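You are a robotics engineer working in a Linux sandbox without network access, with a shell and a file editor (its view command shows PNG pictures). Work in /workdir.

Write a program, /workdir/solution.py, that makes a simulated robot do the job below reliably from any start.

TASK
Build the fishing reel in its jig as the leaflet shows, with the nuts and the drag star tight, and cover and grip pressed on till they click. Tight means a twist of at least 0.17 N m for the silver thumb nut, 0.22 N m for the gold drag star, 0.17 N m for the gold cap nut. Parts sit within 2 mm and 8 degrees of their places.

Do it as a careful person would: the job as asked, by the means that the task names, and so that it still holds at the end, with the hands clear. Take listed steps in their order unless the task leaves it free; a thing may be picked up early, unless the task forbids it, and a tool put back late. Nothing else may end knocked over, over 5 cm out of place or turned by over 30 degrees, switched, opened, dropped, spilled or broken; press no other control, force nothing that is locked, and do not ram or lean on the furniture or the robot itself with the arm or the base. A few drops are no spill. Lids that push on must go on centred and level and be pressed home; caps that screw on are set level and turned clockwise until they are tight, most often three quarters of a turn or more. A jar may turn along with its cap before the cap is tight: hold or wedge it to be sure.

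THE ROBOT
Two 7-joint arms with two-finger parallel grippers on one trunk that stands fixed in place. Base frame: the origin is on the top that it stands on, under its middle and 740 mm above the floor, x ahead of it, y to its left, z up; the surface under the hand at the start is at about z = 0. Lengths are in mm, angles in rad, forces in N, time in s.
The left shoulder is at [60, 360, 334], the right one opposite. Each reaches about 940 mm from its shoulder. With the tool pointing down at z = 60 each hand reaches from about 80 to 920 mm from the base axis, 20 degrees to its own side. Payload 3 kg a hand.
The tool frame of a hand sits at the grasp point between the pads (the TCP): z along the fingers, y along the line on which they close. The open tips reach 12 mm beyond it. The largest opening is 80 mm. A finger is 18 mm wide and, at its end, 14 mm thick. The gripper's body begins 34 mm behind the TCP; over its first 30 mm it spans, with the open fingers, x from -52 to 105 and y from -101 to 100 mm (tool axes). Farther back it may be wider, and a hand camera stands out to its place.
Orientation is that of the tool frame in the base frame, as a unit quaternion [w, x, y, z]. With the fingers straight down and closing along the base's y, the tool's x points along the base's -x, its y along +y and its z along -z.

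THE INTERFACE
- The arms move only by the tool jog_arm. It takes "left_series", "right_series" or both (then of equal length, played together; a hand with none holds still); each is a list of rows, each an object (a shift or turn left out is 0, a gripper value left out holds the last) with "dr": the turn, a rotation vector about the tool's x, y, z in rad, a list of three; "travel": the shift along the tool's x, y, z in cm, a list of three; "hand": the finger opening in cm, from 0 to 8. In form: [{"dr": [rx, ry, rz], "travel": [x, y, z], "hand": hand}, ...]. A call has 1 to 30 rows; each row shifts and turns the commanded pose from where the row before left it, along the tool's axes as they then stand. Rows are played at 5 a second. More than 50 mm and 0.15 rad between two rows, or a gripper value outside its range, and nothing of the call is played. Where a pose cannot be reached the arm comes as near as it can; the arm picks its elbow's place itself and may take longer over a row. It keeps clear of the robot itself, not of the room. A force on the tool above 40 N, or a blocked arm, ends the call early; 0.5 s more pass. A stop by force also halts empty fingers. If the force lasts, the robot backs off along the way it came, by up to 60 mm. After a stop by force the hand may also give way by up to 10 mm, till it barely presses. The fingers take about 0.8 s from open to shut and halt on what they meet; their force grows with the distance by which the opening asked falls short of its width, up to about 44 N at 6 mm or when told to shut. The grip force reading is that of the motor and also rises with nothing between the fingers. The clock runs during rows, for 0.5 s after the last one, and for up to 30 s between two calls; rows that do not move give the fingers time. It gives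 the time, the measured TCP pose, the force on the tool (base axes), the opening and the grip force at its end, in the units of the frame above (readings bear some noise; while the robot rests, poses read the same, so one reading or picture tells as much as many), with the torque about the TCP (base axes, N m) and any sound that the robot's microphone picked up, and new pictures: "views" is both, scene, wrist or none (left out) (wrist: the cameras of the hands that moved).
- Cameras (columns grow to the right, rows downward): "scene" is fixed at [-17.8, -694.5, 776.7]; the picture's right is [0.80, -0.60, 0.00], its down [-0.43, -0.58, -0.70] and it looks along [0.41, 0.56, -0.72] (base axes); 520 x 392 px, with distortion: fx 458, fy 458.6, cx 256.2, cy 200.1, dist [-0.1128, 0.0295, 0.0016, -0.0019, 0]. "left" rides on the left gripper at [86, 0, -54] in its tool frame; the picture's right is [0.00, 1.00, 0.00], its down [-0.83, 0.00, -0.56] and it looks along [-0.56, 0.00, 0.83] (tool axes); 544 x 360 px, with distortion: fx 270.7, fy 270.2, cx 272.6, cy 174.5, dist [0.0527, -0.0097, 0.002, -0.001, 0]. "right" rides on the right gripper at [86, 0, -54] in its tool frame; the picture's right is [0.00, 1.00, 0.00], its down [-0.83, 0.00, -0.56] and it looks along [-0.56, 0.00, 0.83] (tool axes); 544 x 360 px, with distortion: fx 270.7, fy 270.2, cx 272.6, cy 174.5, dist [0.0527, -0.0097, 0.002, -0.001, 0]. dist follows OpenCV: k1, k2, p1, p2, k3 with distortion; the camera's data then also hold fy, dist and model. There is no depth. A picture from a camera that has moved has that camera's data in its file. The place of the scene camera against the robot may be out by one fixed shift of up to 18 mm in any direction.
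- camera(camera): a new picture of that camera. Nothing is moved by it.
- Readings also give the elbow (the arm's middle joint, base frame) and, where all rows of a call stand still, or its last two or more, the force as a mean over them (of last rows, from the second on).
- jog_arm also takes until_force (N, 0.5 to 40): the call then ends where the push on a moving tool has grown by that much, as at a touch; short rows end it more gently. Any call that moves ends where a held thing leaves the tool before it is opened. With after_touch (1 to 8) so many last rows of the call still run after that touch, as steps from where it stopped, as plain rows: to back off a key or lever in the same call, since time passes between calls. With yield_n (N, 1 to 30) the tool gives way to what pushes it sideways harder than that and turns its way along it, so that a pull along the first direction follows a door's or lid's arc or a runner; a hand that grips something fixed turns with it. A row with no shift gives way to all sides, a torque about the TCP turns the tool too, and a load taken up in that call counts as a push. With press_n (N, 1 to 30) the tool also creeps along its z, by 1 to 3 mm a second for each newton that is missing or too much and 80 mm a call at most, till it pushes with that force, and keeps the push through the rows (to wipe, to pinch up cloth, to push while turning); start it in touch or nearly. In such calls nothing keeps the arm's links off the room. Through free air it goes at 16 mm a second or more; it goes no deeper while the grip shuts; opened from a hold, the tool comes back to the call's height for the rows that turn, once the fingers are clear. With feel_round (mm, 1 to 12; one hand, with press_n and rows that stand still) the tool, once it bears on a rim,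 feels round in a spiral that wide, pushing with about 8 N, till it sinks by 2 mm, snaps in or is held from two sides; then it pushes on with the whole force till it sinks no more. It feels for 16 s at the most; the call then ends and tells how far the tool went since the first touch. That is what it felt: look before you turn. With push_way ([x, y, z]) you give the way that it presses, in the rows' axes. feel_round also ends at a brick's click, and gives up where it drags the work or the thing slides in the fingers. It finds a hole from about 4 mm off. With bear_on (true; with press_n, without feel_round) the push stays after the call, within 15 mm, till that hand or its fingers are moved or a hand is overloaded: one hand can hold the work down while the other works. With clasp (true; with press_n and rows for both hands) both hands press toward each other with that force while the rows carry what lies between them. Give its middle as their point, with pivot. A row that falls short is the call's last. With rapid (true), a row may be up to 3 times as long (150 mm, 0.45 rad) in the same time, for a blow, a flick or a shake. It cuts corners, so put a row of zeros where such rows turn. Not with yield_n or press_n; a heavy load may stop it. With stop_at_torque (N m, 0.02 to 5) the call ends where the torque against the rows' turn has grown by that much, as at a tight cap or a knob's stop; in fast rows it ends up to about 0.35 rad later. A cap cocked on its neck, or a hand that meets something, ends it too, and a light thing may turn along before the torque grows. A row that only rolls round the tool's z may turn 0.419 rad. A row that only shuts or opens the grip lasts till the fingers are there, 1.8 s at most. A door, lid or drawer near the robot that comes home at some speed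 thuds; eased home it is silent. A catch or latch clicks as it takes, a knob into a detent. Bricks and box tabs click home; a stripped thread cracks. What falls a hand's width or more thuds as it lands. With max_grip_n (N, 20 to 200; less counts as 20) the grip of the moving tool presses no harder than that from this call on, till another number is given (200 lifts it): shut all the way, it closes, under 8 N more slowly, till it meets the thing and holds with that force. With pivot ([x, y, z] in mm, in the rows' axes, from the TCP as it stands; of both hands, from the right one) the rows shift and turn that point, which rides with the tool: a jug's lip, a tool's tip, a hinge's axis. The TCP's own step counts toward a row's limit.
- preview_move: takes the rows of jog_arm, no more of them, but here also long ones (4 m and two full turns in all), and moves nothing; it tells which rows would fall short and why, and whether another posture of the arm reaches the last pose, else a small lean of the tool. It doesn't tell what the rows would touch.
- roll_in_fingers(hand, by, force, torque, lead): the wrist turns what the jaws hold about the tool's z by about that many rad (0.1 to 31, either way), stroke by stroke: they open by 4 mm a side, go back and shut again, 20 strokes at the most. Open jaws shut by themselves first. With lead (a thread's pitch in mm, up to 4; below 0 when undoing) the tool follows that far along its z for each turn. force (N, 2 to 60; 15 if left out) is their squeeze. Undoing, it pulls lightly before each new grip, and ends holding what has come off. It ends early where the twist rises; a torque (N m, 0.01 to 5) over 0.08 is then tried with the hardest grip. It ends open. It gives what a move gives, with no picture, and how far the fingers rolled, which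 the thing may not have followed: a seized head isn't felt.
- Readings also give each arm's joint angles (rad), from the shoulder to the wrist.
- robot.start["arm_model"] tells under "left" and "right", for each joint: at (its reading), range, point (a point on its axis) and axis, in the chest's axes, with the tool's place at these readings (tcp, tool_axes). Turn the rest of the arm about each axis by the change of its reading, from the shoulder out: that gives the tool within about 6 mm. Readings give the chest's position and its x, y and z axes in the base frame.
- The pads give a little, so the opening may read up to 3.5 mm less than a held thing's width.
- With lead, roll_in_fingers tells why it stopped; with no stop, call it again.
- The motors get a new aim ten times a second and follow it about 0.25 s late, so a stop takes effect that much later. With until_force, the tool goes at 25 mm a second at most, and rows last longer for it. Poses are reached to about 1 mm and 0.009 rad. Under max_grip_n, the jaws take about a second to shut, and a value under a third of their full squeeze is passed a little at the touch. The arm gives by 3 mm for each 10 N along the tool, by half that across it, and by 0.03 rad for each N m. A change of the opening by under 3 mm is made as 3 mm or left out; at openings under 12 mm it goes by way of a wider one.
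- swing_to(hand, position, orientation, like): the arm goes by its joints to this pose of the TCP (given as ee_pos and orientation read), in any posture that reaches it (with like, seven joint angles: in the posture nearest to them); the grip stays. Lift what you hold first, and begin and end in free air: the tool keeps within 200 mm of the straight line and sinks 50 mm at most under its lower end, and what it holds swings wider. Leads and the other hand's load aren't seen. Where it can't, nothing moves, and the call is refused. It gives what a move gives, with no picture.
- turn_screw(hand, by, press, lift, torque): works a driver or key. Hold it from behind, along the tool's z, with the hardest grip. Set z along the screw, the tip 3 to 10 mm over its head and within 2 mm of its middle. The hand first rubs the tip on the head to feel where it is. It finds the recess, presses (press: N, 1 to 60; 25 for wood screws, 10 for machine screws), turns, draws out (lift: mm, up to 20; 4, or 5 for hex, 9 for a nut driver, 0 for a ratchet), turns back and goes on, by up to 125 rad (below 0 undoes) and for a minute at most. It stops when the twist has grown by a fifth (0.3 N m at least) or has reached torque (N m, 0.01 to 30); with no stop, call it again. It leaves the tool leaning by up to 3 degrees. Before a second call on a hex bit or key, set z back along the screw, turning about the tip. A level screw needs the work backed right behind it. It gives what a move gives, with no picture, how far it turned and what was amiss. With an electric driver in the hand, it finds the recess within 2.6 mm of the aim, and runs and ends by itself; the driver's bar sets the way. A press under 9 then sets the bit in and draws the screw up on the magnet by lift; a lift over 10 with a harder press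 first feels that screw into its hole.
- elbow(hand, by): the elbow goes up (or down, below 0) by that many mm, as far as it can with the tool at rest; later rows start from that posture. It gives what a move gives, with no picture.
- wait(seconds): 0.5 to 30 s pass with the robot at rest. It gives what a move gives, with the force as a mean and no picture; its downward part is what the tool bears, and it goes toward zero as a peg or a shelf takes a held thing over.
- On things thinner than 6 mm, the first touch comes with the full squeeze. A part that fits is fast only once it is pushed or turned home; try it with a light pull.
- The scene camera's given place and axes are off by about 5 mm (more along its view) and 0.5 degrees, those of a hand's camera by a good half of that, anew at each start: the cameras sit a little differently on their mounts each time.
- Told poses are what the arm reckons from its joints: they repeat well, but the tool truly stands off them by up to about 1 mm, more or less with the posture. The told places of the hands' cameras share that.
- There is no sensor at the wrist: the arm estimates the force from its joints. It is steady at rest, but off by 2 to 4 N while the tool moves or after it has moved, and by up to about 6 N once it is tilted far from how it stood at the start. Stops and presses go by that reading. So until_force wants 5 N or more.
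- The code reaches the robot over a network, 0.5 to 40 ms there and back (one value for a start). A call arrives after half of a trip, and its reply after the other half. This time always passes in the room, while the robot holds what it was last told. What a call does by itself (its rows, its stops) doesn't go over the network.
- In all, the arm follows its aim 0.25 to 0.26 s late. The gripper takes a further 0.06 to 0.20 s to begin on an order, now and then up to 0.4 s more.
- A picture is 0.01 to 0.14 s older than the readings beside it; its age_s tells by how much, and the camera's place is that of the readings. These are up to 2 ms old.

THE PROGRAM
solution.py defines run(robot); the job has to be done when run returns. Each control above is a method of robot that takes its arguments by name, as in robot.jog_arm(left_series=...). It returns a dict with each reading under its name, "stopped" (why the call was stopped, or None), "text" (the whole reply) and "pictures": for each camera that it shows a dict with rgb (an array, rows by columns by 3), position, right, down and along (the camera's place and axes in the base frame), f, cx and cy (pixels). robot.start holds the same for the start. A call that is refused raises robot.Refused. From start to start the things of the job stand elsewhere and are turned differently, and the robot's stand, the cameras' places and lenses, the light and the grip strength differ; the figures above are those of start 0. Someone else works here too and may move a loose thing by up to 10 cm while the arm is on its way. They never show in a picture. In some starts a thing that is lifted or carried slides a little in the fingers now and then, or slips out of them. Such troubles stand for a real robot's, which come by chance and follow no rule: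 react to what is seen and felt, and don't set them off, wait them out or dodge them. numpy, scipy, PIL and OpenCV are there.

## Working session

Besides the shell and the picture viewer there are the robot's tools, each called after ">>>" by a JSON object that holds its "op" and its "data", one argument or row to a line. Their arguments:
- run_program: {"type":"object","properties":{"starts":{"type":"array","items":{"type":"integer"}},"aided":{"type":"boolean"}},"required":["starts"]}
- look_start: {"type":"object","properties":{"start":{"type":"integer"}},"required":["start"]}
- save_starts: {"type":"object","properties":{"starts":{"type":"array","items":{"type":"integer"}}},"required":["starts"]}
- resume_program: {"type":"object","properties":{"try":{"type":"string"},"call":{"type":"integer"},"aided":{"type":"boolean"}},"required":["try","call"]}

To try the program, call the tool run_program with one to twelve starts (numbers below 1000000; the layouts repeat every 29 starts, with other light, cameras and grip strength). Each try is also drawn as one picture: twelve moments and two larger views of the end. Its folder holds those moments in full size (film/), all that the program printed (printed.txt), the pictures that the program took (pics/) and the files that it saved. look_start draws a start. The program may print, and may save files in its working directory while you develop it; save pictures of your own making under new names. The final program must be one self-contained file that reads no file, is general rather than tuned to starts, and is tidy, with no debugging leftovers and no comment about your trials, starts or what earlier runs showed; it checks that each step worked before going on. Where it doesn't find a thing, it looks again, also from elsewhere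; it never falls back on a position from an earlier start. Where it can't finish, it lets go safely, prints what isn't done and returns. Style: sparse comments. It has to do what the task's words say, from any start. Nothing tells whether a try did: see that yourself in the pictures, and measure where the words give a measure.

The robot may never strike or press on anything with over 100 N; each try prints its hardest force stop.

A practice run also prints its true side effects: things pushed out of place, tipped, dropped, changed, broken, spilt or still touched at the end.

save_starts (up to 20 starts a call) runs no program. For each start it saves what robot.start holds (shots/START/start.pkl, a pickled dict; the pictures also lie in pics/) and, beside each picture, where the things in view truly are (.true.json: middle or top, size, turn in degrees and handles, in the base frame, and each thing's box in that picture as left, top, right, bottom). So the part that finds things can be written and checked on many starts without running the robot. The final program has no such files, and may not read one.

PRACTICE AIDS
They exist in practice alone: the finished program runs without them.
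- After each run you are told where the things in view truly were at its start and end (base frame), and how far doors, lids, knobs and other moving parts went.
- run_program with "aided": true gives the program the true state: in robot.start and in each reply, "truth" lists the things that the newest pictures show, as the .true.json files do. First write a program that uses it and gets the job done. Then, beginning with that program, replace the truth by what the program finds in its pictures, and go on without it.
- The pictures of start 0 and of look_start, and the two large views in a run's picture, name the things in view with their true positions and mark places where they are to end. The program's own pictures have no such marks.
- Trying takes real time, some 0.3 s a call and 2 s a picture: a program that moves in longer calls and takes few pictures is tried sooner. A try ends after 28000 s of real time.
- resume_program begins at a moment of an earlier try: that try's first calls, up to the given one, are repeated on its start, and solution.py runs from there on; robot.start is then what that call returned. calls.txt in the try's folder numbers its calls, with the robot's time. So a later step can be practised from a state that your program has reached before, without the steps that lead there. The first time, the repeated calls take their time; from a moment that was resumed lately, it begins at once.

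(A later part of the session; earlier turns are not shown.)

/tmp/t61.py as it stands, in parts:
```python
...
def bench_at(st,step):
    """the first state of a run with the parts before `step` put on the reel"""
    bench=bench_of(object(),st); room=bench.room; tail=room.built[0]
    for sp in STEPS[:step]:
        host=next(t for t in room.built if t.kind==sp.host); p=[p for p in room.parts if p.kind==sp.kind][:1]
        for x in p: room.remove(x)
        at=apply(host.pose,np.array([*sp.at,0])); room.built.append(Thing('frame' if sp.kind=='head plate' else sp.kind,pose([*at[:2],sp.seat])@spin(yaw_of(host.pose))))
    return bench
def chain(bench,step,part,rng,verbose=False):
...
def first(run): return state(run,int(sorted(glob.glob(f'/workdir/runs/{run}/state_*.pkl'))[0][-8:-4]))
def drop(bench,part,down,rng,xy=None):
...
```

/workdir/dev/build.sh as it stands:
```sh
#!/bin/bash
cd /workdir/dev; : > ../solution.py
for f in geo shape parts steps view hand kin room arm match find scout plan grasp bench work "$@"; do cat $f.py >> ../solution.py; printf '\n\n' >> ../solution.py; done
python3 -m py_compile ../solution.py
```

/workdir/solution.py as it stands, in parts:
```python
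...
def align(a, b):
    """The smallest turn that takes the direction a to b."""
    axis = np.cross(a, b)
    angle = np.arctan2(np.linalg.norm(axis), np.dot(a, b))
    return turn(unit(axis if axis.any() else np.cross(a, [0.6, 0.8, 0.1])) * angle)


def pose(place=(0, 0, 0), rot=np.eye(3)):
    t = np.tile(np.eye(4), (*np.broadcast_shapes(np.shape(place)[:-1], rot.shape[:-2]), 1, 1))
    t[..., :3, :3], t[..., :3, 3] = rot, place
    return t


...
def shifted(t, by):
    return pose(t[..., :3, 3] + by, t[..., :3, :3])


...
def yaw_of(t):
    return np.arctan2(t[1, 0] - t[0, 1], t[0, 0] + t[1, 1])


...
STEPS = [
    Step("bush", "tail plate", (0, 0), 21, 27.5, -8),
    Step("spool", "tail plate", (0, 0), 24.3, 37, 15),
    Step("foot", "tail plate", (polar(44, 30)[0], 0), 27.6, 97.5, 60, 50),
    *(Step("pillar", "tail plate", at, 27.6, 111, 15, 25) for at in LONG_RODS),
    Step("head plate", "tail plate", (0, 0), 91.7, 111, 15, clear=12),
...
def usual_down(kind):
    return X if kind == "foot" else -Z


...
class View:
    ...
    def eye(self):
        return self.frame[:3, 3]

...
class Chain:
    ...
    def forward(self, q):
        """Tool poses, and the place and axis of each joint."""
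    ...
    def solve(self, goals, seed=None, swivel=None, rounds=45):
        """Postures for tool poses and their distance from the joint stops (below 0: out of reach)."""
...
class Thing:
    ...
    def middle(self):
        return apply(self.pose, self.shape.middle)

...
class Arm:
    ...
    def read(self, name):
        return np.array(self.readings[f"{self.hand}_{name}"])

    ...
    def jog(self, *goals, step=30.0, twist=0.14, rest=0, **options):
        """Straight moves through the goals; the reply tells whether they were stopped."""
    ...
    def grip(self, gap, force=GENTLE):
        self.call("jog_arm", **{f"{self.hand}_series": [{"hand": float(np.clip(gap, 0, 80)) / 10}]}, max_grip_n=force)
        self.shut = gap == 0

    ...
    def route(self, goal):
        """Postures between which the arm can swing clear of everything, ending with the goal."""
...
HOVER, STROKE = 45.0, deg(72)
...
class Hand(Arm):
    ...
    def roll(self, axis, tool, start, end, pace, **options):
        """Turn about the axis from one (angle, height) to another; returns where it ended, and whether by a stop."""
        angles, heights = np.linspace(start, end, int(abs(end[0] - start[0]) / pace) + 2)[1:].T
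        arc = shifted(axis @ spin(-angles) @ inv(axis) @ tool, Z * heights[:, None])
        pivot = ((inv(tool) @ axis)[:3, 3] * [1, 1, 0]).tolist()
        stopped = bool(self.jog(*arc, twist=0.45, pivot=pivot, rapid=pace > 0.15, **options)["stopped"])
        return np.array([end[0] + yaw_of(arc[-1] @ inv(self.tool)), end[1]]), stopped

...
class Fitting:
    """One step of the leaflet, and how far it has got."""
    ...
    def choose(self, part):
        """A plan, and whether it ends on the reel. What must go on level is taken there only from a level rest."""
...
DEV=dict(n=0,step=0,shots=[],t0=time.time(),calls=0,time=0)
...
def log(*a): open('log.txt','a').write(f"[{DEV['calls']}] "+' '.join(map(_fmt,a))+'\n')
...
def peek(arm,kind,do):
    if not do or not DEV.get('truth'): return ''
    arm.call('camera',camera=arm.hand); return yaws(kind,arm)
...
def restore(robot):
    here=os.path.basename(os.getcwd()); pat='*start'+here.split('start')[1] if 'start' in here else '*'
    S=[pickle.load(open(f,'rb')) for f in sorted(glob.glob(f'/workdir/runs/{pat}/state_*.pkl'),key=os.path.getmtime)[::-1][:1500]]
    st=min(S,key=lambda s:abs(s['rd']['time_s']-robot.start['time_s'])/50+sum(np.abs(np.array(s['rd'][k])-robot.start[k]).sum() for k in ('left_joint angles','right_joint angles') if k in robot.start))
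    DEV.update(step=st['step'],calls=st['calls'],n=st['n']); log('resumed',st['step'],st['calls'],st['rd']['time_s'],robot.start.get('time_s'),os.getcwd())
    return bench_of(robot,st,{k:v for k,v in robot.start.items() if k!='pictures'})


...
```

```bash
cd /workdir; cat /tmp/t61.py; sed -n 36,90p runs/028_start45/log.txt | cut -c1-250
```

```text
# planner on the true hard poses of the dev layouts and on random placements
import os,sys,json; os.makedirs('/tmp/dry',exist_ok=True); os.chdir('/tmp/dry')
exec(open('/workdir/solution.py').read())
def state(run,call): return pickle.load(open(f'/workdir/runs/{run}/state_{call:04d}.pkl','rb'))
def bench_at(st,step):
    """the first state of a run with the parts before `step` put on the reel"""
    bench=bench_of(object(),st); room=bench.room; tail=room.built[0]
    for sp in STEPS[:step]:
        host=next(t for t in room.built if t.kind==sp.host); p=[p for p in room.parts if p.kind==sp.kind][:1]
        for x in p: room.remove(x)
        at=apply(host.pose,np.array([*sp.at,0])); room.built.append(Thing('frame' if sp.kind=='head plate' else sp.kind,pose([*at[:2],sp.seat])@spin(yaw_of(host.pose))))
    return bench
def chain(bench,step,part,rng,verbose=False):
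    f=Fitting(STEPS[step],bench); out=[]
    for i in range(5):
        t0=time.process_time()
        try: plan,direct=f.choose(part)
        except Trouble as e: out.append('FAIL'); return False,out
        out.append(f"{'direct' if direct else 'rest'} c{plan.cost:.1f} {plan.arm.hand[0]} t{np.degrees(tilt_of(plan.goal)):.0f} lean{np.degrees(np.arcsin(plan.pick[2,0])):.0f} cpu{time.process_time()-t0:.0f}")
        if direct: return True,out
        arm=plan.arm; part.pose=plan.pick@inv(plan.hold); bench.room.remove(part); arm.load,arm.load_pose=part,inv(plan.hold)
        rd=arm.readings; rd[arm.hand+'_finger_gap']=plan.width; rd[arm.hand+'_ee_pos']=plan.pick[:3,3]; rd[arm.hand+'_orientation']=Rotation.from_matrix(plan.pick[:3,:3]).as_quat(scalar_first=True); rd[arm.hand+'_joint angles']=plan.pick_joints
        try: goal,q=f.planner.put_down(arm)
        except Trouble: out.append('NOPLACE'); arm.load=None; bench.room.parts.append(part); return False,out
        arm.load=None; bench.room.parts.append(part); f.regrasps+=1
        out[-1]+=f" -> t{np.degrees(tilt_of(goal)):.0f}"
        down=max(downs_of(part),key=lambda d:max(-(goal@tw)[2,:3]@d for tw in twins(part.kind,2 if part.kind not in SPINS else None)))
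        tw=max(twins(part.kind,2 if part.kind not in SPINS else None),key=lambda tw:-(goal@tw)[2,:3]@down); goal=goal@tw
        c=apply(goal,part.shape.middle); P=pose(c,align(goal[:3,:3]@down,-Z))@pose(-c)@goal
        P[2,3]+=bench.room.floor(c)-apply(P,part.shape.corners)[:,2].min(); part.pose=P
    return False,out
def first(run): return state(run,int(sorted(glob.glob(f'/workdir/runs/{run}/state_*.pkl'))[0][-8:-4]))
def drop(bench,part,down,rng,xy=None):
    room=bench.room; jy=room.jig.pose[1,3]; jx=room.jig.pose[0,3]; others=room.points([part]); T=cKDTree(others)
    for _ in range(999):
        P=spin(rng.uniform(0,7))@pose(rot=align(down,-Z)); c=np.array([jx+rng.uniform(-235,305),jy+rng.uniform(-520,520),0]) if xy is None else np.array([*xy,0.])
        P=shifted(P,c-apply(P,part.shape.middle)*[1,1,0]); C=apply(P,part.shape.corners); h=np.r_[room.floor(C,1),room.floor(C,-1)]
        if np.ptp(h) or h[0]>10: continue
        P[2,3]+=h[0]-C[:,2].min(); pts=apply(P,part.shape.shell); pts=pts[pts[:,2]>h[0]+4] if (pts[:,2]>h[0]+4).any() else pts+4*Z
        o=others[others[:,2]>h[0]+1]
        if xy is None and cKDTree(o[:,:2]).query(pts[:,:2])[0].min()<12: continue
        if any(np.linalg.norm((c-a.chain.point[0])[:2])<130 for a in bench.arms) and xy is None: continue
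        if xy is None and (np.linalg.norm(c[:2])<110 or apply(inv(room.leaflet.pose),c)[0]>-20 and abs(apply(inv(room.leaflet.pose),c)[2])<230): continue
        part.pose=P; return
    raise RuntimeError
if __name__=='__main__':
    rng=np.random.default_rng(int(os.environ.get('SEED',0)))
    for run,step,down,xy in (('027_start8',0,None,None),('027_start9',16,-Y,(443,-395)),('027_start0',18,None,None),('027_start14',18,None,None),('027_start5',13,None,None),('027_start5',6,None,None),('027_start5',7,None,None)):
        bench=bench_at(first(run),step); kind=STEPS[step].kind; ps=[p for p in bench.room.parts if p.kind==kind]
        if not ps: ps=[Thing(kind,np.eye(4))]; bench.room.parts+=ps
        part=ps[0]
        if down is not None: drop(bench,part,down,rng,xy)
        print(run,kind,part.middle,np.degrees(tilt_of(part.pose)).round(),*chain(bench,step,part,rng),flush=True)
[138] == STEP 1 spool t 232.60 real 426.51 cpu 82.37 MB 457
[148] plan spool (249.30 227.75 54.99) 17.63 <-1.3 -0.7 -1.0 y-179.0 t18> True 0.46 right drop 0.00 hold (0.00 0.00 87.50) lean 15.00 cpu 0.45
[153]   there? 0.81 0.62 1.00 False 0
[153]   pick shift (-1.00 0.13 0.09) tilt 17.52 <-0.3 -0.9 -1.1 y-179.0 t18> q (0.75 1.94) (0.31 0.31 0.21 0.41 0.35)
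[156]   gap 6.60 6.20 24.40 (-0.26 -0.35 0.19) (-1.30 -0.50 1.10)
[157]    held (0.22 0.01 0.14) px 0.50 (0.73 0.59 0.34 0.23) true <0.4 -0.7 1.1 y-179.0 t18>
[163]    held (-0.08 -0.02 0.11) px 0.09 (0.72 0.57 0.52 0.58) true <-0.2 -0.1 0.6 y-179.0 t0>
[163]   host tail plate (0.71 -0.67 -1.59) (-0.01 0.01 -0.16) (0.44 0.39 0.38 0.27 0.27) yaw -0.02 -
[165]    held (0.15 0.03 0.22) px 0.52 (0.71 0.60 0.66 0.55) true <-0.1 -0.1 0.8 y-179.0 t0>
[166]    lower 0.15 (-2.30 -0.10 -1.10) False 
[166]   inserted (-0.70 -0.13 3.15) drop 0.00 inside 11.20
[173]   host tail plate (-0.20 0.09 -0.19) (0.02 0.03 0.39) (0.29 0.22 0.26 0.16 0.14) yaw 0.37 -
[173]   check (0.12 4.55 6.15 7.77) (0.62 0.30 0.28 0.25) 0 (-0.92 -0.80 0.12) true <-0.2 0.4 -0.2 y-179.0 t0>
[174] == STEP 2 foot t 288.40 real 498.45 cpu 87.19 MB 457
[187] plan foot (110.06 549.05 13.01) 90.00 <-0.1 -0.0 -0.0 y59.0 t90> False 8.99 left drop 3.00 hold (-6.00 0.00 51.00) lean -30.00 cpu 20.38
[188] TROUBLE the left arm has no free way
[204] plan foot (110.17 549.19 12.98) 90.00 <-0.2 -0.2 0.0 y59.0 t90> False 9.46 left drop 3.00 hold (-6.00 0.00 51.00) lean -30.00 cpu 19.96
[205] TROUBLE the left arm has no free way
[221] plan foot (110.20 548.95 12.95) 90.00 <-0.2 0.1 0.1 y59.0 t90> False 9.84 left drop 3.00 hold (-6.00 0.00 51.00) lean -30.00 cpu 19.36
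[222] TROUBLE the left arm has no free way
[238] plan foot (109.95 549.16 12.92) 90.00 <0.1 -0.2 0.1 y59.0 t90> False 10.64 left drop 3.00 hold (-6.00 0.00 51.00) lean -30.00 cpu 22.60
[239] TROUBLE the left arm has no free way
[255] plan foot (110.09 549.40 12.99) 90.00 <-0.1 -0.4 0.0 y59.0 t90> False 10.22 left drop 3.00 hold (-6.00 0.00 51.00) lean -30.00 cpu 21.65
[256] TROUBLE the left arm has no free way
[272] plan foot (110.06 549.29 13.01) 90.00 <-0.1 -0.3 -0.0 y59.0 t90> False 9.85 left drop 3.00 hold (-6.00 0.00 51.00) lean -30.00 cpu 17.62
[273] TROUBLE the left arm has no free way
[289] plan foot (110.19 549.27 12.99) 90.00 <-0.2 -0.3 0.0 y59.0 t90> False 10.10 left drop 3.00 hold (-6.00 0.00 51.00) lean -30.00 cpu 17.95
[290] TROUBLE the left arm has no free way
[306] plan foot (110.12 549.24 12.95) 90.00 <-0.1 -0.2 0.0 y59.0 t90> False 10.53 left drop 3.00 hold (-6.00 0.00 51.00) lean -30.00 cpu 21.78
[307] TROUBLE the left arm has no free way
[323] plan foot (110.18 549.13 12.96) 90.00 <-0.2 -0.1 0.0 y59.0 t90> False 9.94 left drop 3.00 hold (-6.00 0.00 51.00) lean -30.00 cpu 17.79
[324] TROUBLE the left arm has no free way
[340] plan foot (110.06 549.18 12.98) 90.00 <-0.1 -0.2 0.0 y59.0 t90> False 10.29 left drop 3.00 hold (-6.00 0.00 51.00) lean -30.00 cpu 21.94
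[341] TROUBLE the left arm has no free way
[357] plan foot (110.07 549.05 12.93) 90.00 <-0.1 -0.0 0.1 y59.0 t90> False 10.90 left drop 3.00 hold (-6.00 0.00 51.00) lean -30.00 cpu 21.41
[358] TROUBLE the left arm has no free way
[374] plan foot (110.13 549.30 12.96) 90.00 <-0.1 -0.3 0.0 y59.0 t90> False 10.30 left drop 3.00 hold (-6.00 0.00 51.00) lean -30.00 cpu 21.02
[375] TROUBLE the left arm has no free way
[391] plan foot (110.12 549.33 12.93) 90.00 <-0.1 -0.3 0.1 y59.0 t90> False 10.68 left drop 3.00 hold (-6.00 0.00 51.00) lean -30.00 cpu 21.63
[392] TROUBLE the left arm has no free way
[408] plan foot (110.22 549.36 13.04) 90.00 <-0.2 -0.4 -0.0 y59.0 t90> False 9.92 left drop 3.00 hold (-6.00 0.00 51.00) lean -30.00 cpu 18.31
[409] TROUBLE the left arm has no free way
[425] plan foot (110.03 549.24 12.95) 90.00 <-0.0 -0.2 0.1 y59.0 t90> False 10.13 left drop 3.00 hold (-6.00 0.00 51.00) lean -30.00 cpu 18.22
[426] TROUBLE the left arm has no free way
[442] plan foot (110.22 549.36 12.99) 90.00 <-0.2 -0.4 0.0 y59.0 t90> False 10.40 left drop 3.00 hold (-6.00 0.00 51.00) lean -30.00 cpu 21.12
[443] TROUBLE the left arm has no free way
[459] plan foot (110.30 549.38 12.94) 90.00 <-0.3 -0.4 0.1 y59.0 t90> False 10.20 left drop 3.00 hold (-6.00 0.00 51.00) lean -30.00 cpu 21.21
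[460] TROUBLE the left arm has no free way
[476] plan foot (110.20 549.33 13.00) 90.00 <-0.2 -0.3 -0.0 y59.0 t90> False 9.79 left drop 3.00 hold (-6.00 0.00 51.00) lean -30.00 cpu 18.17
[477] TROUBLE the left arm has no free way
[493] plan foot (110.06 549.19 12.98) 90.00 <-0.1 -0.2 0.0 y59.0 t90> False 10.59 left drop 3.00 hold (-6.00 0.00 51.00) lean -30.00 cpu 22.20
[494] TROUBLE the left arm has no free way
[510] plan foot (110.19 549.17 12.99) 90.00 <-0.2 -0.2 0.0 y59.0 t90> False 10.50 left drop 3.00 hold (-6.00 0.00 51.00) lean -30.00 cpu 22.01
[511] TROUBLE the left arm has no free way
[527] plan foot (110.04 549.43 12.98) 90.00 <-0.0 -0.4 0.0 y59.0 t90> False 10.06 left drop 3.00 hold (-6.00 0.00 51.00) lean -30.00 cpu 18.30
```

```bash
cd /workdir/dev; cat room.py hand.py kin.py
```

```text
def within(points, cloud, margin):
    """Those of the points that lie in the box round the cloud."""
    for axis in (2, 1, 0):
        points = points[(points[:, axis] > cloud[..., axis].min() - margin) & (points[:, axis] < cloud[..., axis].max() + margin)]
    return points


class Thing:
    def __init__(self, kind, place, score=0.0):
        self.kind, self.shape, self.pose, self.score = kind, shape_of(kind), place, score

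    @property
    def middle(self):
        return apply(self.pose, self.shape.middle)

    @property
    def points(self):
        return apply(self.pose, self.shape.shell)

    def touches(self, other):
        return (np.linalg.norm(self.middle - other.middle) < self.shape.radius + other.shape.radius + 3
                and cKDTree(other.points).query(self.points[::2], distance_upper_bound=3.5)[0].min() < 3.5)

    def meets(self, other):
        """Whether a good part of either body lies within the other's outline."""
        return any((apply(inv(b.pose) @ a.pose, a.shape.skin[::5]) @ b.shape.facets[:, :3].T + b.shape.facets[:, 3] < 3)
                   .all(1).mean() > 0.3 for a, b in ((self, other), (other, self)) if np.linalg.norm(a.middle - b.middle) < 90)


class Assembly:
    """Things that sit on each other, as one shape for the fit of edges."""

    def __init__(self, things, place):
        self.members, self.outlooks = [(thing.shape, inv(place) @ thing.pose) for thing in things], []
        self.point = np.vstack([apply(own, shape.point) for shape, own in self.members])
        self.tangent = np.vstack([shape.tangent @ own[:3, :3].T for shape, own in self.members])
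        self.length, self.middle = np.hstack([shape.length for shape, _ in self.members]), np.zeros(3)

    def seen_edges(self, eye):
        for earlier, index in self.outlooks:
            if np.linalg.norm(eye - earlier) < 20:
                return index, None
        starts = np.cumsum([0] + [len(shape.point) for shape, _ in self.members])
        index = np.hstack([start + shape.seen_edges(apply(inv(own), eye))[0] for start, (shape, own) in zip(starts, self.members)])
        for start, end, (shape, own) in zip(starts, starts[1:], self.members):
            points = self.point[index] + 1.5 * unit(eye - self.point[index])
            index = index[(index >= start) & (index < end) | ~shape.hides(apply(inv(own), points), apply(inv(own), eye))]
        self.outlooks.append((eye, index))
        return index, None


class Room:
    """What is known to stand on the bench."""

    def __init__(self):
        self.jig = self.leaflet = None
        self.trunk, self.boards, self.parts, self.built = [Thing("post", pose())], [], [], []
        self.mat, self.voids = np.array([[0.0, -500], [630, 590]]), []

    def things(self, without=()):
        return [t for t in (self.jig, self.leaflet, *self.trunk, *self.boards, *self.parts, *self.built)
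                if t and t not in without]

    def remove(self, thing):
        for group in (self.parts, self.built):
            group[:] = [t for t in group if t is not thing]

    def seats(self, kind):
        board, spots = SEATS.get(kind, (0, []))
        return apply(self.boards[board].pose, np.reshape(spots, (-1, 3)))

    def floor(self, points, margin=0.0):
        """Height of the flat top under each point."""
        height = np.zeros(points.shape[:-1])
        for slab in filter(None, (*self.boards, self.jig)):
            (dx, dy, top), local = slab.shape.clouds[0].max(0), np.abs(apply(inv(slab.pose), points))
            height = np.maximum(height, top * ((local[..., 0] < dx + margin) & (local[..., 1] < dy + margin)))
        return height

    def plain_floor(self, thing, same):
        """The height on which a thing must rest squarely, if it has nothing to lean on."""
        for seat in self.seats(thing.kind):
            if np.linalg.norm(thing.middle - thing.shape.middle - seat) < 3.5:
                return None if any(thing.touches(t) for t in self.parts if t is not same) else seat[2]
        heights = np.r_[self.floor(thing.points, 2), self.floor(thing.points, -2)]
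        if np.ptp(heights) == 0 and not any(thing.touches(t) for t in self.things([same])):
            return heights[0]

    def wall_distance(self, points):
        return np.minimum(self.mat[1, 0] - points[..., 0], self.mat[1, 1] - points[..., 1])

    def on_bench(self, points):
        return ((points[..., :2] > self.mat[0]) & (points[..., :2] < self.mat[1])).all(-1)

    def points(self, without=()):
        return np.vstack([thing.points for thing in self.things(without)])

    def hand_room(self, tools, gap, points, cap=20.0):
        """For each tool pose: the hand's distance from things and walls, and its height over the flat tops."""
        room, over = np.full((2, len(tools)), cap)
        for boxes, corners, spare in ((BODY_BOXES, BODY_CORNERS, 1), (FINGER_BOXES, np.vstack(finger_clouds(gap)), 0)):
            corners = from_tools(tools, corners)
            over = np.minimum(over, (corners[..., 2] - self.floor(corners, 2)).min(1) - spare)
            room = np.minimum(room, self.wall_distance(corners).min(1) - 5)
            around = within(points, corners, cap)
            for i in range(0, len(tools) if len(around) else 0, 16):
                near = within(around, corners[i:i + 16], cap)
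                if len(near):
                    near = into_tools(tools[i:i + 16], near[::2] if spare and len(near) > 600 else near)
                    if not spare:
                        near[..., 1] = np.abs(near[..., 1]) - gap / 2
                    room[i:i + 16] = np.minimum(room[i:i + 16], box_distance(near, boxes).min(1) - spare)
        return room, over
CAMERA, CAMERA_AXIS = np.array([86.0, 0, -54]), unit(np.array([-0.563, 0, 0.826]))

# Boxes in the tool frame: middle, half sizes, pitch. A finger's y counts from its pad.
BODY_BOXES = [((0, 0, -44), (18.5, 103, 10), 0), ((0, 0, -65), (21, 104, 11), 0), ((0, 0, -97), (25, 104, 21), 0),
              ((-40, 0, -64), (13, 16.5, 19), 0), ((93, 0, -67), (13, 13, 13), -0.6), ((55, 0, -86), (33, 5, 5), -0.35),
              ((0, 22, -143), (46, 70, 28), 0)]
FINGER_BOXES = [((0, 7.8, 2.1), (9.2, 7.8, 10.1), 0), ((0, 15, -14), (10, 7, 6), 0), ((0, 19, -27), (10.5, 7, 7), 0)]
CORNERS = np.argwhere(np.ones((2, 2, 2))) * 2.0 - 1
BODY_CORNERS = np.vstack([CORNERS * half @ turn(Y * pitch).T + middle for middle, half, pitch in BODY_BOXES])


def box_distance(points, boxes):
    least = np.full(points.shape[:-1], np.inf, np.float32)
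    for middle, half, pitch in boxes:
        x, y, z = (points[..., i] - np.float32(middle[i]) for i in range(3))
        if pitch:
            c, s = np.float32([np.cos(pitch), np.sin(pitch)])
            x, z = c * x - s * z, s * x + c * z
        x, y, z = (np.abs(v) - np.float32(h) for v, h in zip((x, y, z), half))
        outside = np.sqrt(np.maximum(x, 0) ** 2 + np.maximum(y, 0) ** 2 + np.maximum(z, 0) ** 2)
        least = np.minimum(least, outside + np.minimum(np.maximum(np.maximum(x, y), z), 0))
    return least


def hand_distance(points, gap):
    """Distance of points in the tool frame from the hand."""
    beside = points.copy()
    beside[..., 1] = np.abs(points[..., 1]) - gap / 2
    return np.minimum(box_distance(points, BODY_BOXES), box_distance(beside, FINGER_BOXES))


def finger_clouds(gap):
    return [(CORNERS * half + middle + Y * gap / 2) * [1, side, 1] for middle, half, _ in FINGER_BOXES for side in (1, -1)]


def into_tools(tools, points):
    return ((points - tools[:, None, :3, 3]) @ tools[:, :3, :3]).astype(np.float32)


def from_tools(tools, points):
    return points @ tools[:, :3, :3].mT + tools[:, None, :3, 3]


def link_balls(chain, q):
    """The arm as balls: the first 6 stand with the base, then come upper arm, elbow, forearm and wrist."""
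    tool, p, a = chain.forward(q)
    shoulder, elbow, wrist = p[:, 0], p[:, 3], p[:, 4]
    foot, bend = shoulder * [1, 1, 0], wrist + unit(a[:, 4]) * ((elbow - wrist) * a[:, 4]).sum(1, keepdims=True)
    balls = [(foot + [-10, 0, 30], 88), (foot + Z * 100, 75), (foot + Z * 175, 62), (foot + Z * 250, 68),
             (shoulder + 55 * a[:, 1], 66), (shoulder - 55 * a[:, 1], 66)]
    balls += [(shoulder + t * (p[:, 2] - shoulder), 64) for t in (0.35, 0.6, 0.85)]
    balls += [(elbow + s * a[:, 3], 62) for s in (-50, 50)]
    balls += [(wrist + t * (bend - wrist), 60) for t in (0.9, 0.7, 0.5, 0.3)]
    balls += [(wrist + s * a[:, 5], 54) for s in (-45, 45)]
    balls += [(tool[:, :3, 3] - d * tool[:, :3, 2], 48) for d in (185, 240)]
    return tool, np.stack([b[0] for b in balls], 1), np.array([b[1] for b in balls], float)


def view_poses(target, distances, slopes, headings):
    """Tool poses whose camera looks at the target, sloping from the vertical."""
    tools = []
    for distance, slope, heading in product(distances, slopes, headings):
        rot = turn(Z * deg(heading)) @ turn(Y * (np.arcsin(-CAMERA_AXIS[0]) - deg(slope))) @ DOWN
        tools.append(pose(target - rot @ (CAMERA + distance * CAMERA_AXIS), rot))
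    return np.array(tools)
class Chain:
    """Kinematics of one arm, for batches of postures."""

    def __init__(self, model, chest_pos, chest_axes):
        axes = np.array(chest_axes, float)
        self.at = np.array(model["at"])
        self.low, self.high = np.array(model["range"]).T
        self.point = np.array(model["point"]) @ axes + chest_pos
        self.axis = unit(np.array(model["axis"]) @ axes)
        self.tool = pose(np.array(model["tcp"]) @ axes + chest_pos, (np.array(model["tool_axes"]) @ axes).T)

    def forward(self, q):
        """Tool poses, and the place and axis of each joint."""
        q = np.atleast_2d(q)
        rot, shift = np.tile(np.eye(3), (len(q), 1, 1)), np.zeros((len(q), 3))
        points, axes = [], []
        for j in range(7):
            points.append(rot @ self.point[j] + shift)
            axes.append(rot @ self.axis[j])
            k, a = skew(self.axis[j]), (q[:, j] - self.at[j])[:, None, None]
            rot = rot @ (np.eye(3) + np.sin(a) * k + (1 - np.cos(a)) * (k @ k))
            shift = points[-1] - rot @ self.point[j]
        tool = np.tile(np.eye(4), (len(q), 1, 1))
        tool[:, :3, :3] = rot @ self.tool[:3, :3]
        tool[:, :3, 3] = rot @ self.tool[:3, 3] + shift
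        return tool, np.stack(points, 1), np.stack(axes, 1)

    def slack(self, q):
        return np.minimum(q - self.low, self.high - q)

    def solve(self, goals, seed=None, swivel=None, rounds=45):
        """Postures for tool poses and their distance from the joint stops (below 0: out of reach)."""
        goals = np.reshape(goals, (-1, 4, 4))
        q = self.guess(goals, swivel) if seed is None else np.array(np.broadcast_to(seed, (len(goals), 7)))
        for i in range(rounds):
            tool, points, axes = self.forward(q)
            miss = np.hstack([(goals[:, :3, 3] - tool[:, :3, 3]) / 300, rotvec(goals[:, :3, :3] @ tool[:, :3, :3].mT)])
            jac = np.concatenate([np.cross(axes, tool[:, None, :3, 3] - points) / 300, axes], 2).mT
            ease = np.clip(self.slack(q) / 0.25, 0.02, 1)[:, :, None]
            inverse = ease * jac.mT @ np.linalg.inv(jac @ (ease * jac.mT) + 1e-4 * np.eye(6))
            wish = np.zeros_like(q)
            if i < rounds - 6:
                wish = 0.5 * (np.exp((self.low - q) / 0.2) - np.exp((q - self.high) / 0.2))
                if swivel is not None:
                    wish[:, 2] += 0.3 * (swivel - q[:, 2])
            step = wish + (inverse @ (miss - (jac @ wish[..., None])[..., 0])[..., None])[..., 0]
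            step /= np.maximum(1, np.abs(step).max(1, keepdims=True) / 0.35)
            q = np.clip(q + step, self.low, self.high)
        return q, np.where(np.linalg.norm(miss, axis=1) < 0.002, self.slack(q).min(1), -1)

    def guess(self, goals, swivel):
        reach = goals[:, :3, 3] - 200 * goals[:, :3, 2] - self.point[0]
        q = np.tile([0, -0.2, 0, 2.3, 0, 1.1, 0.0], (len(goals), 1))
        q[:, 0] = np.arctan2(reach[:, 1], np.maximum(reach[:, 0], 30)) * self.axis[0, 2] - 0.8 * swivel
        q[:, 2] = swivel
        tool, _, axes = self.forward(q)
        x, want = tool[:, :3, 0], goals[:, :3, 0]
        roll = np.arctan2((np.cross(x, want) * axes[:, 6]).sum(1), (x * want).sum(1))
        middle = (self.low[6] + self.high[6]) / 2
        q[:, 6] = np.clip(middle + wrap(roll - middle), self.low[6] + 0.1, self.high[6] - 0.1)
        return q
```

```bash
cd /workdir/dev; ./build.sh devlib devrun; cp ../solution.py /tmp/sol_a.py; cat > /tmp/t72.py <<'E'
# random placements: plan + route
import sys,os
src=open('/tmp/t61.py').read().replace("/workdir/solution.py",os.environ.get('SOL','/workdir/solution.py')); __name__='x'; exec(src)
def put(arm,q,gap=None):
    T=arm.chain.forward(q)[0][0]; rd=arm.readings; h=arm.hand; rd[h+'_joint angles']=q; rd[h+'_ee_pos']=T[:3,3]; rd[h+'_orientation']=Rotation.from_matrix(T[:3,:3]).as_quat(scalar_first=True); arm.aim=T
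    if gap is not None: rd[h+'_finger_gap']=gap
def case(seed):
    rng=np.random.default_rng(seed); run=['028_start29','028_start34','028_start38','028_start43','028_start45','028_start37'][seed%6]
    step=[0,1,2,3,5,6,8,9,13,14,15,16,17,18,2,14,16][seed//6%17]
    bench=bench_at(first(run),step); kind=STEPS[step].kind; ps=[p for p in bench.room.parts if p.kind==kind]
    if not ps: ps=[Thing(kind,np.eye(4))]; bench.room.parts+=ps
    for a in bench.arms: put(a,a.home)
    part=ps[0]; drop(bench,part,usual_down(kind),rng); return bench,step,part,rng,run
if os.environ.get('RANGE'):
  for seed in eval(os.environ['RANGE']):
    bench,step,part,rng,run=case(seed); head=f"{seed} {run[4:]} {part.kind} ({part.middle[0]:.0f},{part.middle[1]:.0f}) y{np.degrees(yaw_of(part.pose)):.0f}"
    f=Fitting(STEPS[step],bench); t0=time.process_time()
    try:
        plan,direct=f.choose(part); arm=plan.arm; put(arm,arm.home,plan.gap); msg=f"{'direct' if direct else 'rest'} c{plan.cost:.1f} {arm.hand}"
        try: arm.route(arm.chain.solve(shifted(plan.pick,Z*HOVER),plan.pick_joints,rounds=20)[0][0])
        except Trouble: msg+=' NOWAY'
    except Trouble: msg='FAIL'
    print(head,msg,f'cpu{time.process_time()-t0:.0f}',flush=True)
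E
(SOL=/tmp/sol_a.py RANGE='range(408)' OMP_NUM_THREADS=1 nohup nice python3 /tmp/t72.py > /tmp/t72.out 2>&1 &)
cat > exp.py <<'E'
def run(robot):
    bench = restore(robot)
    arm = bench.arms[0]
    arm.aim = shifted(arm.tool, -Z * 2.4)
    tool = pose(arm.tool[:3, 3], align(arm.tool[:3, 2], -Z) @ arm.tool[:3, :3])
    axis = pose(tool[:3, 3])
    def rep(tag, look=False): log(tag, arm.tool[:3, 3] - tool[:3, 3], np.degrees(arm.tool[:2, 2]), arm.joints, "F", arm.read("contact_force"), "T", arm.read("torque"), arm.gap, peek(arm, "nut", look))
    DEV['truth'] = [dict(name='')]
    log(tool[:3, 3], tool[:3, 0]); rep("start", True)
    A, B = np.array([0.0, 0]), np.array([STROKE, 0])
    arm.grip(33); rep("open", True); arm.jog(tool); rep("up")
    for k in range(2):
        arm.roll(axis, tool, A, B, 0.42); rep("free fwd ", True)
        arm.roll(axis, tool, B, A, 0.42); rep("free back")
    for k in range(5):
        arm.grip(0); rep(" close")
        arm.roll(axis, tool, A, B, 0.42); rep(" fwd  ", True)
        arm.grip(33); rep(" open ", True)
        arm.jog(arm.aim); rep(" still")
        arm.roll(axis, tool, B, A, 0.42); rep(" back ")
E
./build.sh devlib exp; sleep 20; cat /tmp/t72.out
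```

```text
0 start29 bush (196,-478) y-105 direct c6.2 right cpu7
```

>>> {"op": "resume_program", "data": {
  "try": "028_start38",
  "call": 573,
  "aided": true
}}

```text
start 38: the program ran to its end; ended at 927 s after 45 calls; force stops 0; side effects: none; picture: runs/030_start38/film.png
truly, at the start (base frame, mm): brass spool bush middle [340.0, 385.0, 18.0], turned -21.0 degrees; green braid spool middle [207.0, 366.0, 46.0], turned 134.0 degrees; frame pillar middle [283.0, 310.0, 42.0], turned -90.0 degrees; frame pillar middle [283.0, 255.0, 42.0], turned -90.0 degrees; reel head plate middle [393.0, 177.0, 48.0], turned 104.0 degrees; brass main gear middle [145.0, 78.0, 5.0], turned 13.0 degrees; black drag washer middle [345.0, -81.0, 19.0], turned -88.0 degrees; steel drag washer middle [347.0, -151.0, 20.0], turned -88.0 degrees; black drag washer middle [349.0, -221.0, 19.0], turned -88.0 degrees; flanged drag sleeve middle [202.0, -71.0, 9.0], turned -109.0 degrees; crank arm middle [444.0, -395.0, 9.0], turned 134.0 degrees; silver thumb nut middle [411.0, 76.0, 7.0], turned 148.0 degrees; silver thumb nut middle [396.0, 284.0, 17.0], turned -157.0 degrees; black gear cover middle [278.0, -193.0, 23.0], turned 96.0 degrees; gold drag star middle [428.0, -232.0, 16.0], turned -41.0 degrees; gold cap nut middle [284.0, -356.0, 17.0], turned -138.0 degrees
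truly, at the end (base frame, mm): green braid spool middle [285.0, 51.0, 70.0], turned 167.0 degrees; reel foot middle [329.0, 49.0, 60.0], turned 87.0 degrees; frame pillar middle [268.0, 11.0, 60.0], turned -119.0 degrees; reel head plate middle [285.0, 51.0, 129.0], turned -93.0 degrees; steel pinion middle [158.0, -28.0, 6.0], turned -97.0 degrees; brass main gear middle [145.0, 78.0, 5.0], turned 13.0 degrees; black drag washer middle [345.0, -81.0, 19.0], turned -88.0 degrees; steel drag washer middle [347.0, -151.0, 20.0], turned -88.0 degrees; black drag washer middle [349.0, -221.0, 19.0], turned -88.0 degrees; flanged drag sleeve middle [202.0, -71.0, 9.0], turned -109.0 degrees; crank arm middle [444.0, -395.0, 9.0], turned 134.0 degrees; silver thumb nut middle [268.0, 11.0, 114.0], turned -46.0 degrees; silver thumb nut middle [272.0, 93.0, 109.0], turned 77.0 degrees; black gear cover middle [278.0, -193.0, 23.0], turned 96.0 degrees; gold drag star middle [428.0, -232.0, 16.0], turned -41.0 degrees; gold cap nut middle [284.0, -356.0, 17.0], turned -138.0 degrees
```

```bash
cd /workdir; cut -c1-220 runs/030_start38/log.txt; wc -l /tmp/t72.out; grep -c "FAIL\|NOWAY" /tmp/t72.out
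```

```text
[372] resumed 6 372 641.90 887.40 /workdir/runs/030_start38
[372] (267.00 10.90 124.40) (-0.82 0.58 0.00)
[373] start (0.00 0.00 0.00) (0.29 -0.21) (0.98 0.01 0.05 2.71 -0.01 0.41 0.43) F (-0.90 1.30 6.20) T (0.10 0.14 -0.02) 24.10 (((268.00 11.00 115.00) -45.00 0))
[375] open (0.10 -0.10 0.00) (0.44 -0.14) (0.98 0.01 0.06 2.71 -0.01 0.41 0.43) F (0.00 -0.80 1.00) T (0.10 0.15 -0.03) 33.00 (((268.00 11.00 115.00) -45.00 0))
[376] up (0.20 -0.10 -0.10) (-0.26 0.32) (0.98 0.02 0.06 2.71 0.00 0.43 0.42) F (0.40 -1.30 1.40) T (0.13 0.18 -0.07) 33.00 
[378] free fwd  (0.20 -0.10 -0.20) (-0.02 0.41) (0.94 0.02 0.10 2.71 -0.01 0.43 -0.82) F (0.50 -0.80 1.70) T (-0.07 0.14 -0.11) 33.00 (((268.00 11.00 115.00) -45.00 0))
[379] free back (0.40 0.10 -0.30) (-0.18 0.18) (0.93 0.02 0.10 2.71 0.00 0.42 0.43) F (0.60 -1.00 0.70) T (0.06 0.07 -0.01) 33.00 
[381] free fwd  (0.20 -0.20 -0.40) (-0.11 0.34) (0.89 0.02 0.14 2.71 -0.01 0.43 -0.83) F (-0.40 -0.60 2.00) T (0.01 0.00 -0.03) 33.00 (((268.00 11.00 115.00) -45.00 0))
[382] free back (0.20 -0.10 -0.50) (-0.19 0.18) (0.89 0.02 0.15 2.71 -0.00 0.42 0.43) F (0.50 -1.20 1.70) T (0.28 0.10 0.03) 33.00 
[383]  close (0.20 -0.10 -0.50) (-0.22 0.07) (0.89 0.02 0.15 2.71 0.00 0.42 0.42) F (0.20 -0.70 1.70) T (0.25 0.06 0.05) 24.10 
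[385]  fwd   (0.60 0.00 -0.90) (-0.04 0.25) (0.85 0.02 0.18 2.71 -0.01 0.42 -0.82) F (4.50 -0.70 1.30) T (0.03 0.00 -0.05) 24.10 (((268.00 11.00 115.00) -117.00 0))
[387]  open  (0.60 0.00 -0.90) (-0.04 0.25) (0.85 0.02 0.18 2.71 -0.01 0.42 -0.83) F (-0.20 -1.30 1.40) T (0.08 0.01 -0.03) 33.00 (((268.00 11.00 115.00) -118.00 0))
[388]  still (0.70 0.00 -0.90) (-0.04 0.25) (0.85 0.02 0.18 2.71 -0.01 0.42 -0.83) F (-0.20 -1.30 1.40) T (0.09 0.01 -0.03) 33.00 
[389]  back  (0.30 0.00 -0.60) (0.03 0.11) (0.85 0.02 0.19 2.71 -0.01 0.42 0.44) F (0.20 -0.10 1.60) T (0.04 0.01 -0.04) 33.00 
[390]  close (0.30 -0.20 -0.50) (0.03 0.11) (0.85 0.02 0.19 2.71 -0.01 0.42 0.43) F (-0.20 -0.10 1.40) T (0.05 0.00 -0.09) 24.20 
[392]  fwd   (0.60 -0.10 -0.70) (-0.11 0.34) (0.81 0.02 0.22 2.71 -0.02 0.43 -0.82) F (3.30 -0.60 0.20) T (0.05 0.02 -0.10) 24.20 (((268.00 11.00 114.00) 171.00 0))
[394]  open  (-0.40 -0.30 -0.70) (-0.02 0.41) (0.81 0.02 0.22 2.71 -0.02 0.42 -0.82) F (0.20 -0.40 1.30) T (-0.05 0.09 -0.07) 33.20 (((268.00 11.00 114.00) 171.00 0))
[395]  still (-0.40 -0.30 -0.70) (-0.02 0.41) (0.81 0.02 0.22 2.71 -0.02 0.42 -0.82) F (0.10 -0.40 1.30) T (-0.04 0.07 -0.08) 33.20 
[396]  back  (0.70 -0.20 -0.40) (-0.22 0.07) (0.81 0.02 0.22 2.71 -0.01 0.42 0.43) F (0.00 -1.10 1.60) T (0.07 0.08 -0.15) 33.20 
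[397]  close (-0.10 -0.10 -0.50) (-0.22 0.07) (0.81 0.02 0.22 2.71 -0.01 0.42 0.43) F (-1.50 0.80 1.00) T (-0.10 -0.09 -0.11) 23.90 
[399]  fwd   (0.90 0.30 -0.80) (-0.11 0.34) (0.78 0.02 0.26 2.71 -0.01 0.42 -0.83) F (4.00 -0.20 2.70) T (-0.01 0.13 -0.04) 23.90 (((268.00 11.00 114.00) 99.00 0))
[401]  open  (0.00 0.10 -0.50) (-0.11 0.34) (0.78 0.02 0.26 2.71 -0.01 0.42 -0.82) F (0.00 -1.10 0.70) T (0.02 0.13 0.03) 32.90 (((268.00 11.00 114.00) 99.00 0))
[402]  still (0.00 0.10 -0.50) (-0.11 0.34) (0.78 0.02 0.26 2.71 -0.01 0.42 -0.82) F (-0.10 -1.20 0.80) T (0.01 0.13 0.03) 32.90 
[403]  back  (0.00 0.20 -0.40) (-0.11 0.03) (0.78 0.01 0.25 2.71 -0.01 0.42 0.44) F (1.10 -0.40 0.00) T (0.02 0.15 -0.02) 32.90 
[404]  close (-0.10 0.10 -0.40) (-0.11 0.03) (0.78 0.01 0.25 2.71 -0.01 0.42 0.43) F (0.50 0.20 0.40) T (0.01 0.09 -0.05) 24.40 
[406]  fwd   (1.00 0.50 -0.50) (0.18 0.14) (0.75 0.02 0.28 2.71 -0.02 0.42 -0.82) F (3.80 0.70 0.70) T (-0.01 0.19 -0.04) 24.40 (((268.00 11.00 114.00) 27.00 0))
[408]  open  (-0.10 0.00 -0.20) (-0.41 -0.02) (0.75 0.02 0.29 2.71 0.00 0.42 -0.83) F (0.20 0.50 0.60) T (-0.05 0.22 -0.03) 33.50 (((268.00 11.00 114.00) 27.00 0))
[409]  still (0.00 0.00 -0.20) (-0.41 -0.02) (0.75 0.02 0.28 2.71 0.00 0.42 -0.83) F (0.20 0.50 0.60) T (-0.05 0.22 -0.04) 33.50 
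[410]  back  (-0.20 0.00 -0.10) (0.07 0.22) (0.75 0.02 0.28 2.71 -0.02 0.42 0.44) F (1.00 -1.10 1.10) T (-0.03 0.20 -0.04) 33.50 
[411]  close (-0.10 -0.10 0.00) (0.07 0.22) (0.75 0.02 0.28 2.71 -0.01 0.42 0.44) F (0.60 -0.70 0.80) T (-0.10 0.18 0.00) 23.90 
[413]  fwd   (0.90 0.20 -0.60) (-0.07 0.09) (0.72 0.02 0.31 2.71 -0.01 0.42 -0.83) F (3.30 -0.40 1.20) T (0.09 0.08 -0.22) 23.90 (((268.00 11.00 114.00) -46.00 0))
[415]  open  (-0.40 0.00 -0.60) (-0.04 0.25) (0.72 0.02 0.31 2.71 -0.01 0.42 -0.82) F (-0.80 -0.20 1.10) T (0.04 0.07 -0.25) 33.00 (((268.00 11.00 114.00) -46.00 0))
[416]  still (-0.30 0.10 -0.70) (-0.04 0.25) (0.72 0.02 0.31 2.71 -0.01 0.42 -0.82) F (-0.70 -0.30 1.10) T (0.06 0.07 -0.25) 33.00 
[417]  back  (-0.20 0.20 -0.60) (-0.11 0.03) (0.73 0.01 0.30 2.71 -0.01 0.42 0.44) F (1.30 -0.50 1.40) T (0.05 0.11 -0.01) 33.00 
115 /tmp/t72.out
9
```

```bash
cd /workdir; for r in 027_start{0,5,8,9,11,14} 028_start{29,34,37,38,43}; do echo -n "$r: "; grep " stroke " runs/$r/log.txt | awk '{print $8}' | sort -n | awk '{a[NR]=$1} END {print a[1],a[int(NR*.25)],a[int(NR*.5)],a[int(NR*.8)],a[int(NR*.9)],a[NR], NR}'; done; grep " stroke " runs/028_start43/log.txt | sed -n '26,46p' | cut -c1-170; grep " stroke " runs/028_start29/log.txt | sed -n '26,38p' | cut -c1-170
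```

```text
027_start0: 16.40 16.90 21.00 43.60 43.90 44.60 68
027_start5:       0
027_start8:       0
027_start9: 16.20 20.50 21.00 24.80 43.00 43.40 90
027_start11:       0
027_start14: 16.50 17.30 28.80 29.10 29.30 29.70 138
028_start29: 15.90 17.30 17.60 29.70 30.00 30.60 122
028_start34: 16.40 16.80 17.20 43.60 43.90 44.30 74
028_start37: 16.70 17.90 18.20 31.60 32.10 32.50 105
028_start38: 16.80 17.20 17.60 35.70 36.00 36.50 111
028_start43: 17.40 17.60 17.80 18.40 25.80 26.50 67
[489]    stroke 0.00 71.90 False 6.10 23.90 25.50 (2.60 0.60 -4.10) 0.32 -0.10 (((270.00 142.00 109.00) -102.00 0))
[494]    stroke 0.00 14.27 True 6.14 23.70 25.60 (0.40 0.70 -2.40) 0.09 0.70 (((269.00 141.00 109.00) -103.00 0))
[499]    stroke 0.00 71.49 False 6.34 23.80 25.20 (3.10 0.10 -2.30) 0.30 0.30 (((271.00 142.00 109.00) -106.00 0))
[504]    stroke 0.00 14.27 True 6.38 23.90 25.50 (1.40 1.90 -3.40) -0.09 0.20 (((270.00 142.00 109.00) -105.00 0))
[509]    stroke 0.00 14.02 True 6.42 23.90 26.10 (0.40 0.10 -4.70) 0.12 0.10 (((270.00 142.00 109.00) -105.00 0))
[514]    stroke 0.00 71.90 False 6.62 23.80 26.00 (2.00 -0.20 -0.90) 0.47 0.20 (((271.00 142.00 109.00) -106.00 0))
[519]    stroke 0.00 71.75 False 6.82 23.80 26.40 (3.00 0.20 -1.60) 0.22 0.40 (((271.00 142.00 109.00) -107.00 0))
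[568]    stroke 0.00 72.39 False 0.20 24.20 17.80 (0.40 -0.30 2.40) -0.12 3.70 (((269.00 60.00 115.00) -116.00 0))
[573]    stroke 0.00 71.82 False 0.40 24.40 17.60 (5.10 0.70 -1.50) -0.16 5.90 (((269.00 59.00 114.00) 172.00 0))
[578]    stroke 0.00 71.66 False 0.60 24.10 18.20 (3.10 1.40 0.40) -0.15 5.30 (((269.00 59.00 114.00) 100.00 0))
[582]    stroke 0.00 72.23 False 0.80 24.40 17.50 (3.40 1.60 -0.70) -0.16 4.60 
[586]    stroke 0.00 72.23 False 1.00 23.90 17.70 (1.00 -0.90 -1.70) -0.26 4.50 
[590]    stroke 0.00 72.07 False 1.20 23.90 18.20 (1.10 2.50 -0.10) -0.15 4.70 
[594]    stroke 0.00 71.66 False 1.40 24.40 17.90 (3.70 1.80 2.20) -0.27 4.70 
[598]    stroke 0.00 72.23 False 1.60 24.10 17.90 (2.30 -0.80 -1.50) -0.22 4.60 
[603]    stroke 0.00 72.07 False 1.80 24.40 17.80 (-0.90 -0.30 0.30) -0.24 4.30 
[607]    stroke 0.00 71.66 False 2.00 24.10 17.80 (0.50 0.80 -1.00) -0.20 3.40 
[611]    stroke 0.00 71.98 False 2.20 23.90 18.40 (3.10 1.30 -0.50) -0.19 3.40 
[615]    stroke 0.00 71.91 False 2.40 24.40 18.10 (3.90 0.10 -1.90) -0.29 3.40 
[619]    stroke 0.00 72.23 False 2.60 23.90 18.40 (1.10 -1.00 -2.40) -0.14 3.00 
[623]    stroke 0.00 72.07 False 2.80 24.40 17.40 (-1.60 0.70 1.40) -0.32 3.20 
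[634]    stroke 0.00 44.05 True 6.02 23.80 30.00 (0.80 -0.40 2.10) -0.01 0.00 (((270.00 41.00 109.00) -71.00 0))
[639]    stroke 0.00 14.31 True 6.06 24.00 30.30 (-0.10 0.50 0.50) -0.11 -0.40 (((270.00 41.00 109.00) -83.00 0))
[644]    stroke 0.00 18.07 True 6.11 24.00 29.90 (-0.20 -0.50 0.40) -0.12 0.60 (((270.00 41.00 109.00) -85.00 0))
[649]    stroke 0.00 71.90 False 6.31 24.20 30.00 (0.80 -0.60 0.60) 0.17 0.20 (((271.00 42.00 109.00) -88.00 0))
[654]    stroke 0.00 71.79 False 6.51 24.20 29.60 (-0.60 -0.40 1.30) -0.17 0.20 (((271.00 43.00 109.00) -89.00 0))
[724]    stroke 0.00 72.19 False 0.20 24.20 17.30 (4.90 2.60 -1.50) 0.12 6.00 (((270.00 -42.00 115.00) -113.00 0))
[729]    stroke 0.00 71.38 False 0.40 24.20 17.60 (4.90 3.70 0.60) -0.04 5.10 (((268.00 -44.00 115.00) 176.00 2))
[734]    stroke 0.00 72.03 False 0.60 24.00 17.40 (4.30 2.80 -0.20) 0.06 5.30 (((267.00 -44.00 115.00) 105.00 2))
[738]    stroke 0.00 72.35 False 0.80 24.20 17.80 (3.60 5.00 -1.30) 0.03 4.90 
[742]    stroke 0.00 71.54 False 1.00 24.20 17.50 (4.10 6.20 1.60) 0.18 5.60 
[746]    stroke 0.00 72.44 False 1.20 24.20 17.90 (3.80 1.70 2.20) -0.08 4.80 
[750]    stroke 0.00 72.19 False 1.40 24.20 16.90 (5.00 2.40 -1.00) -0.16 3.90 
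[754]    stroke 0.00 72.28 False 1.60 24.00 17.60 (3.60 4.50 0.90) -0.06 4.40 
```

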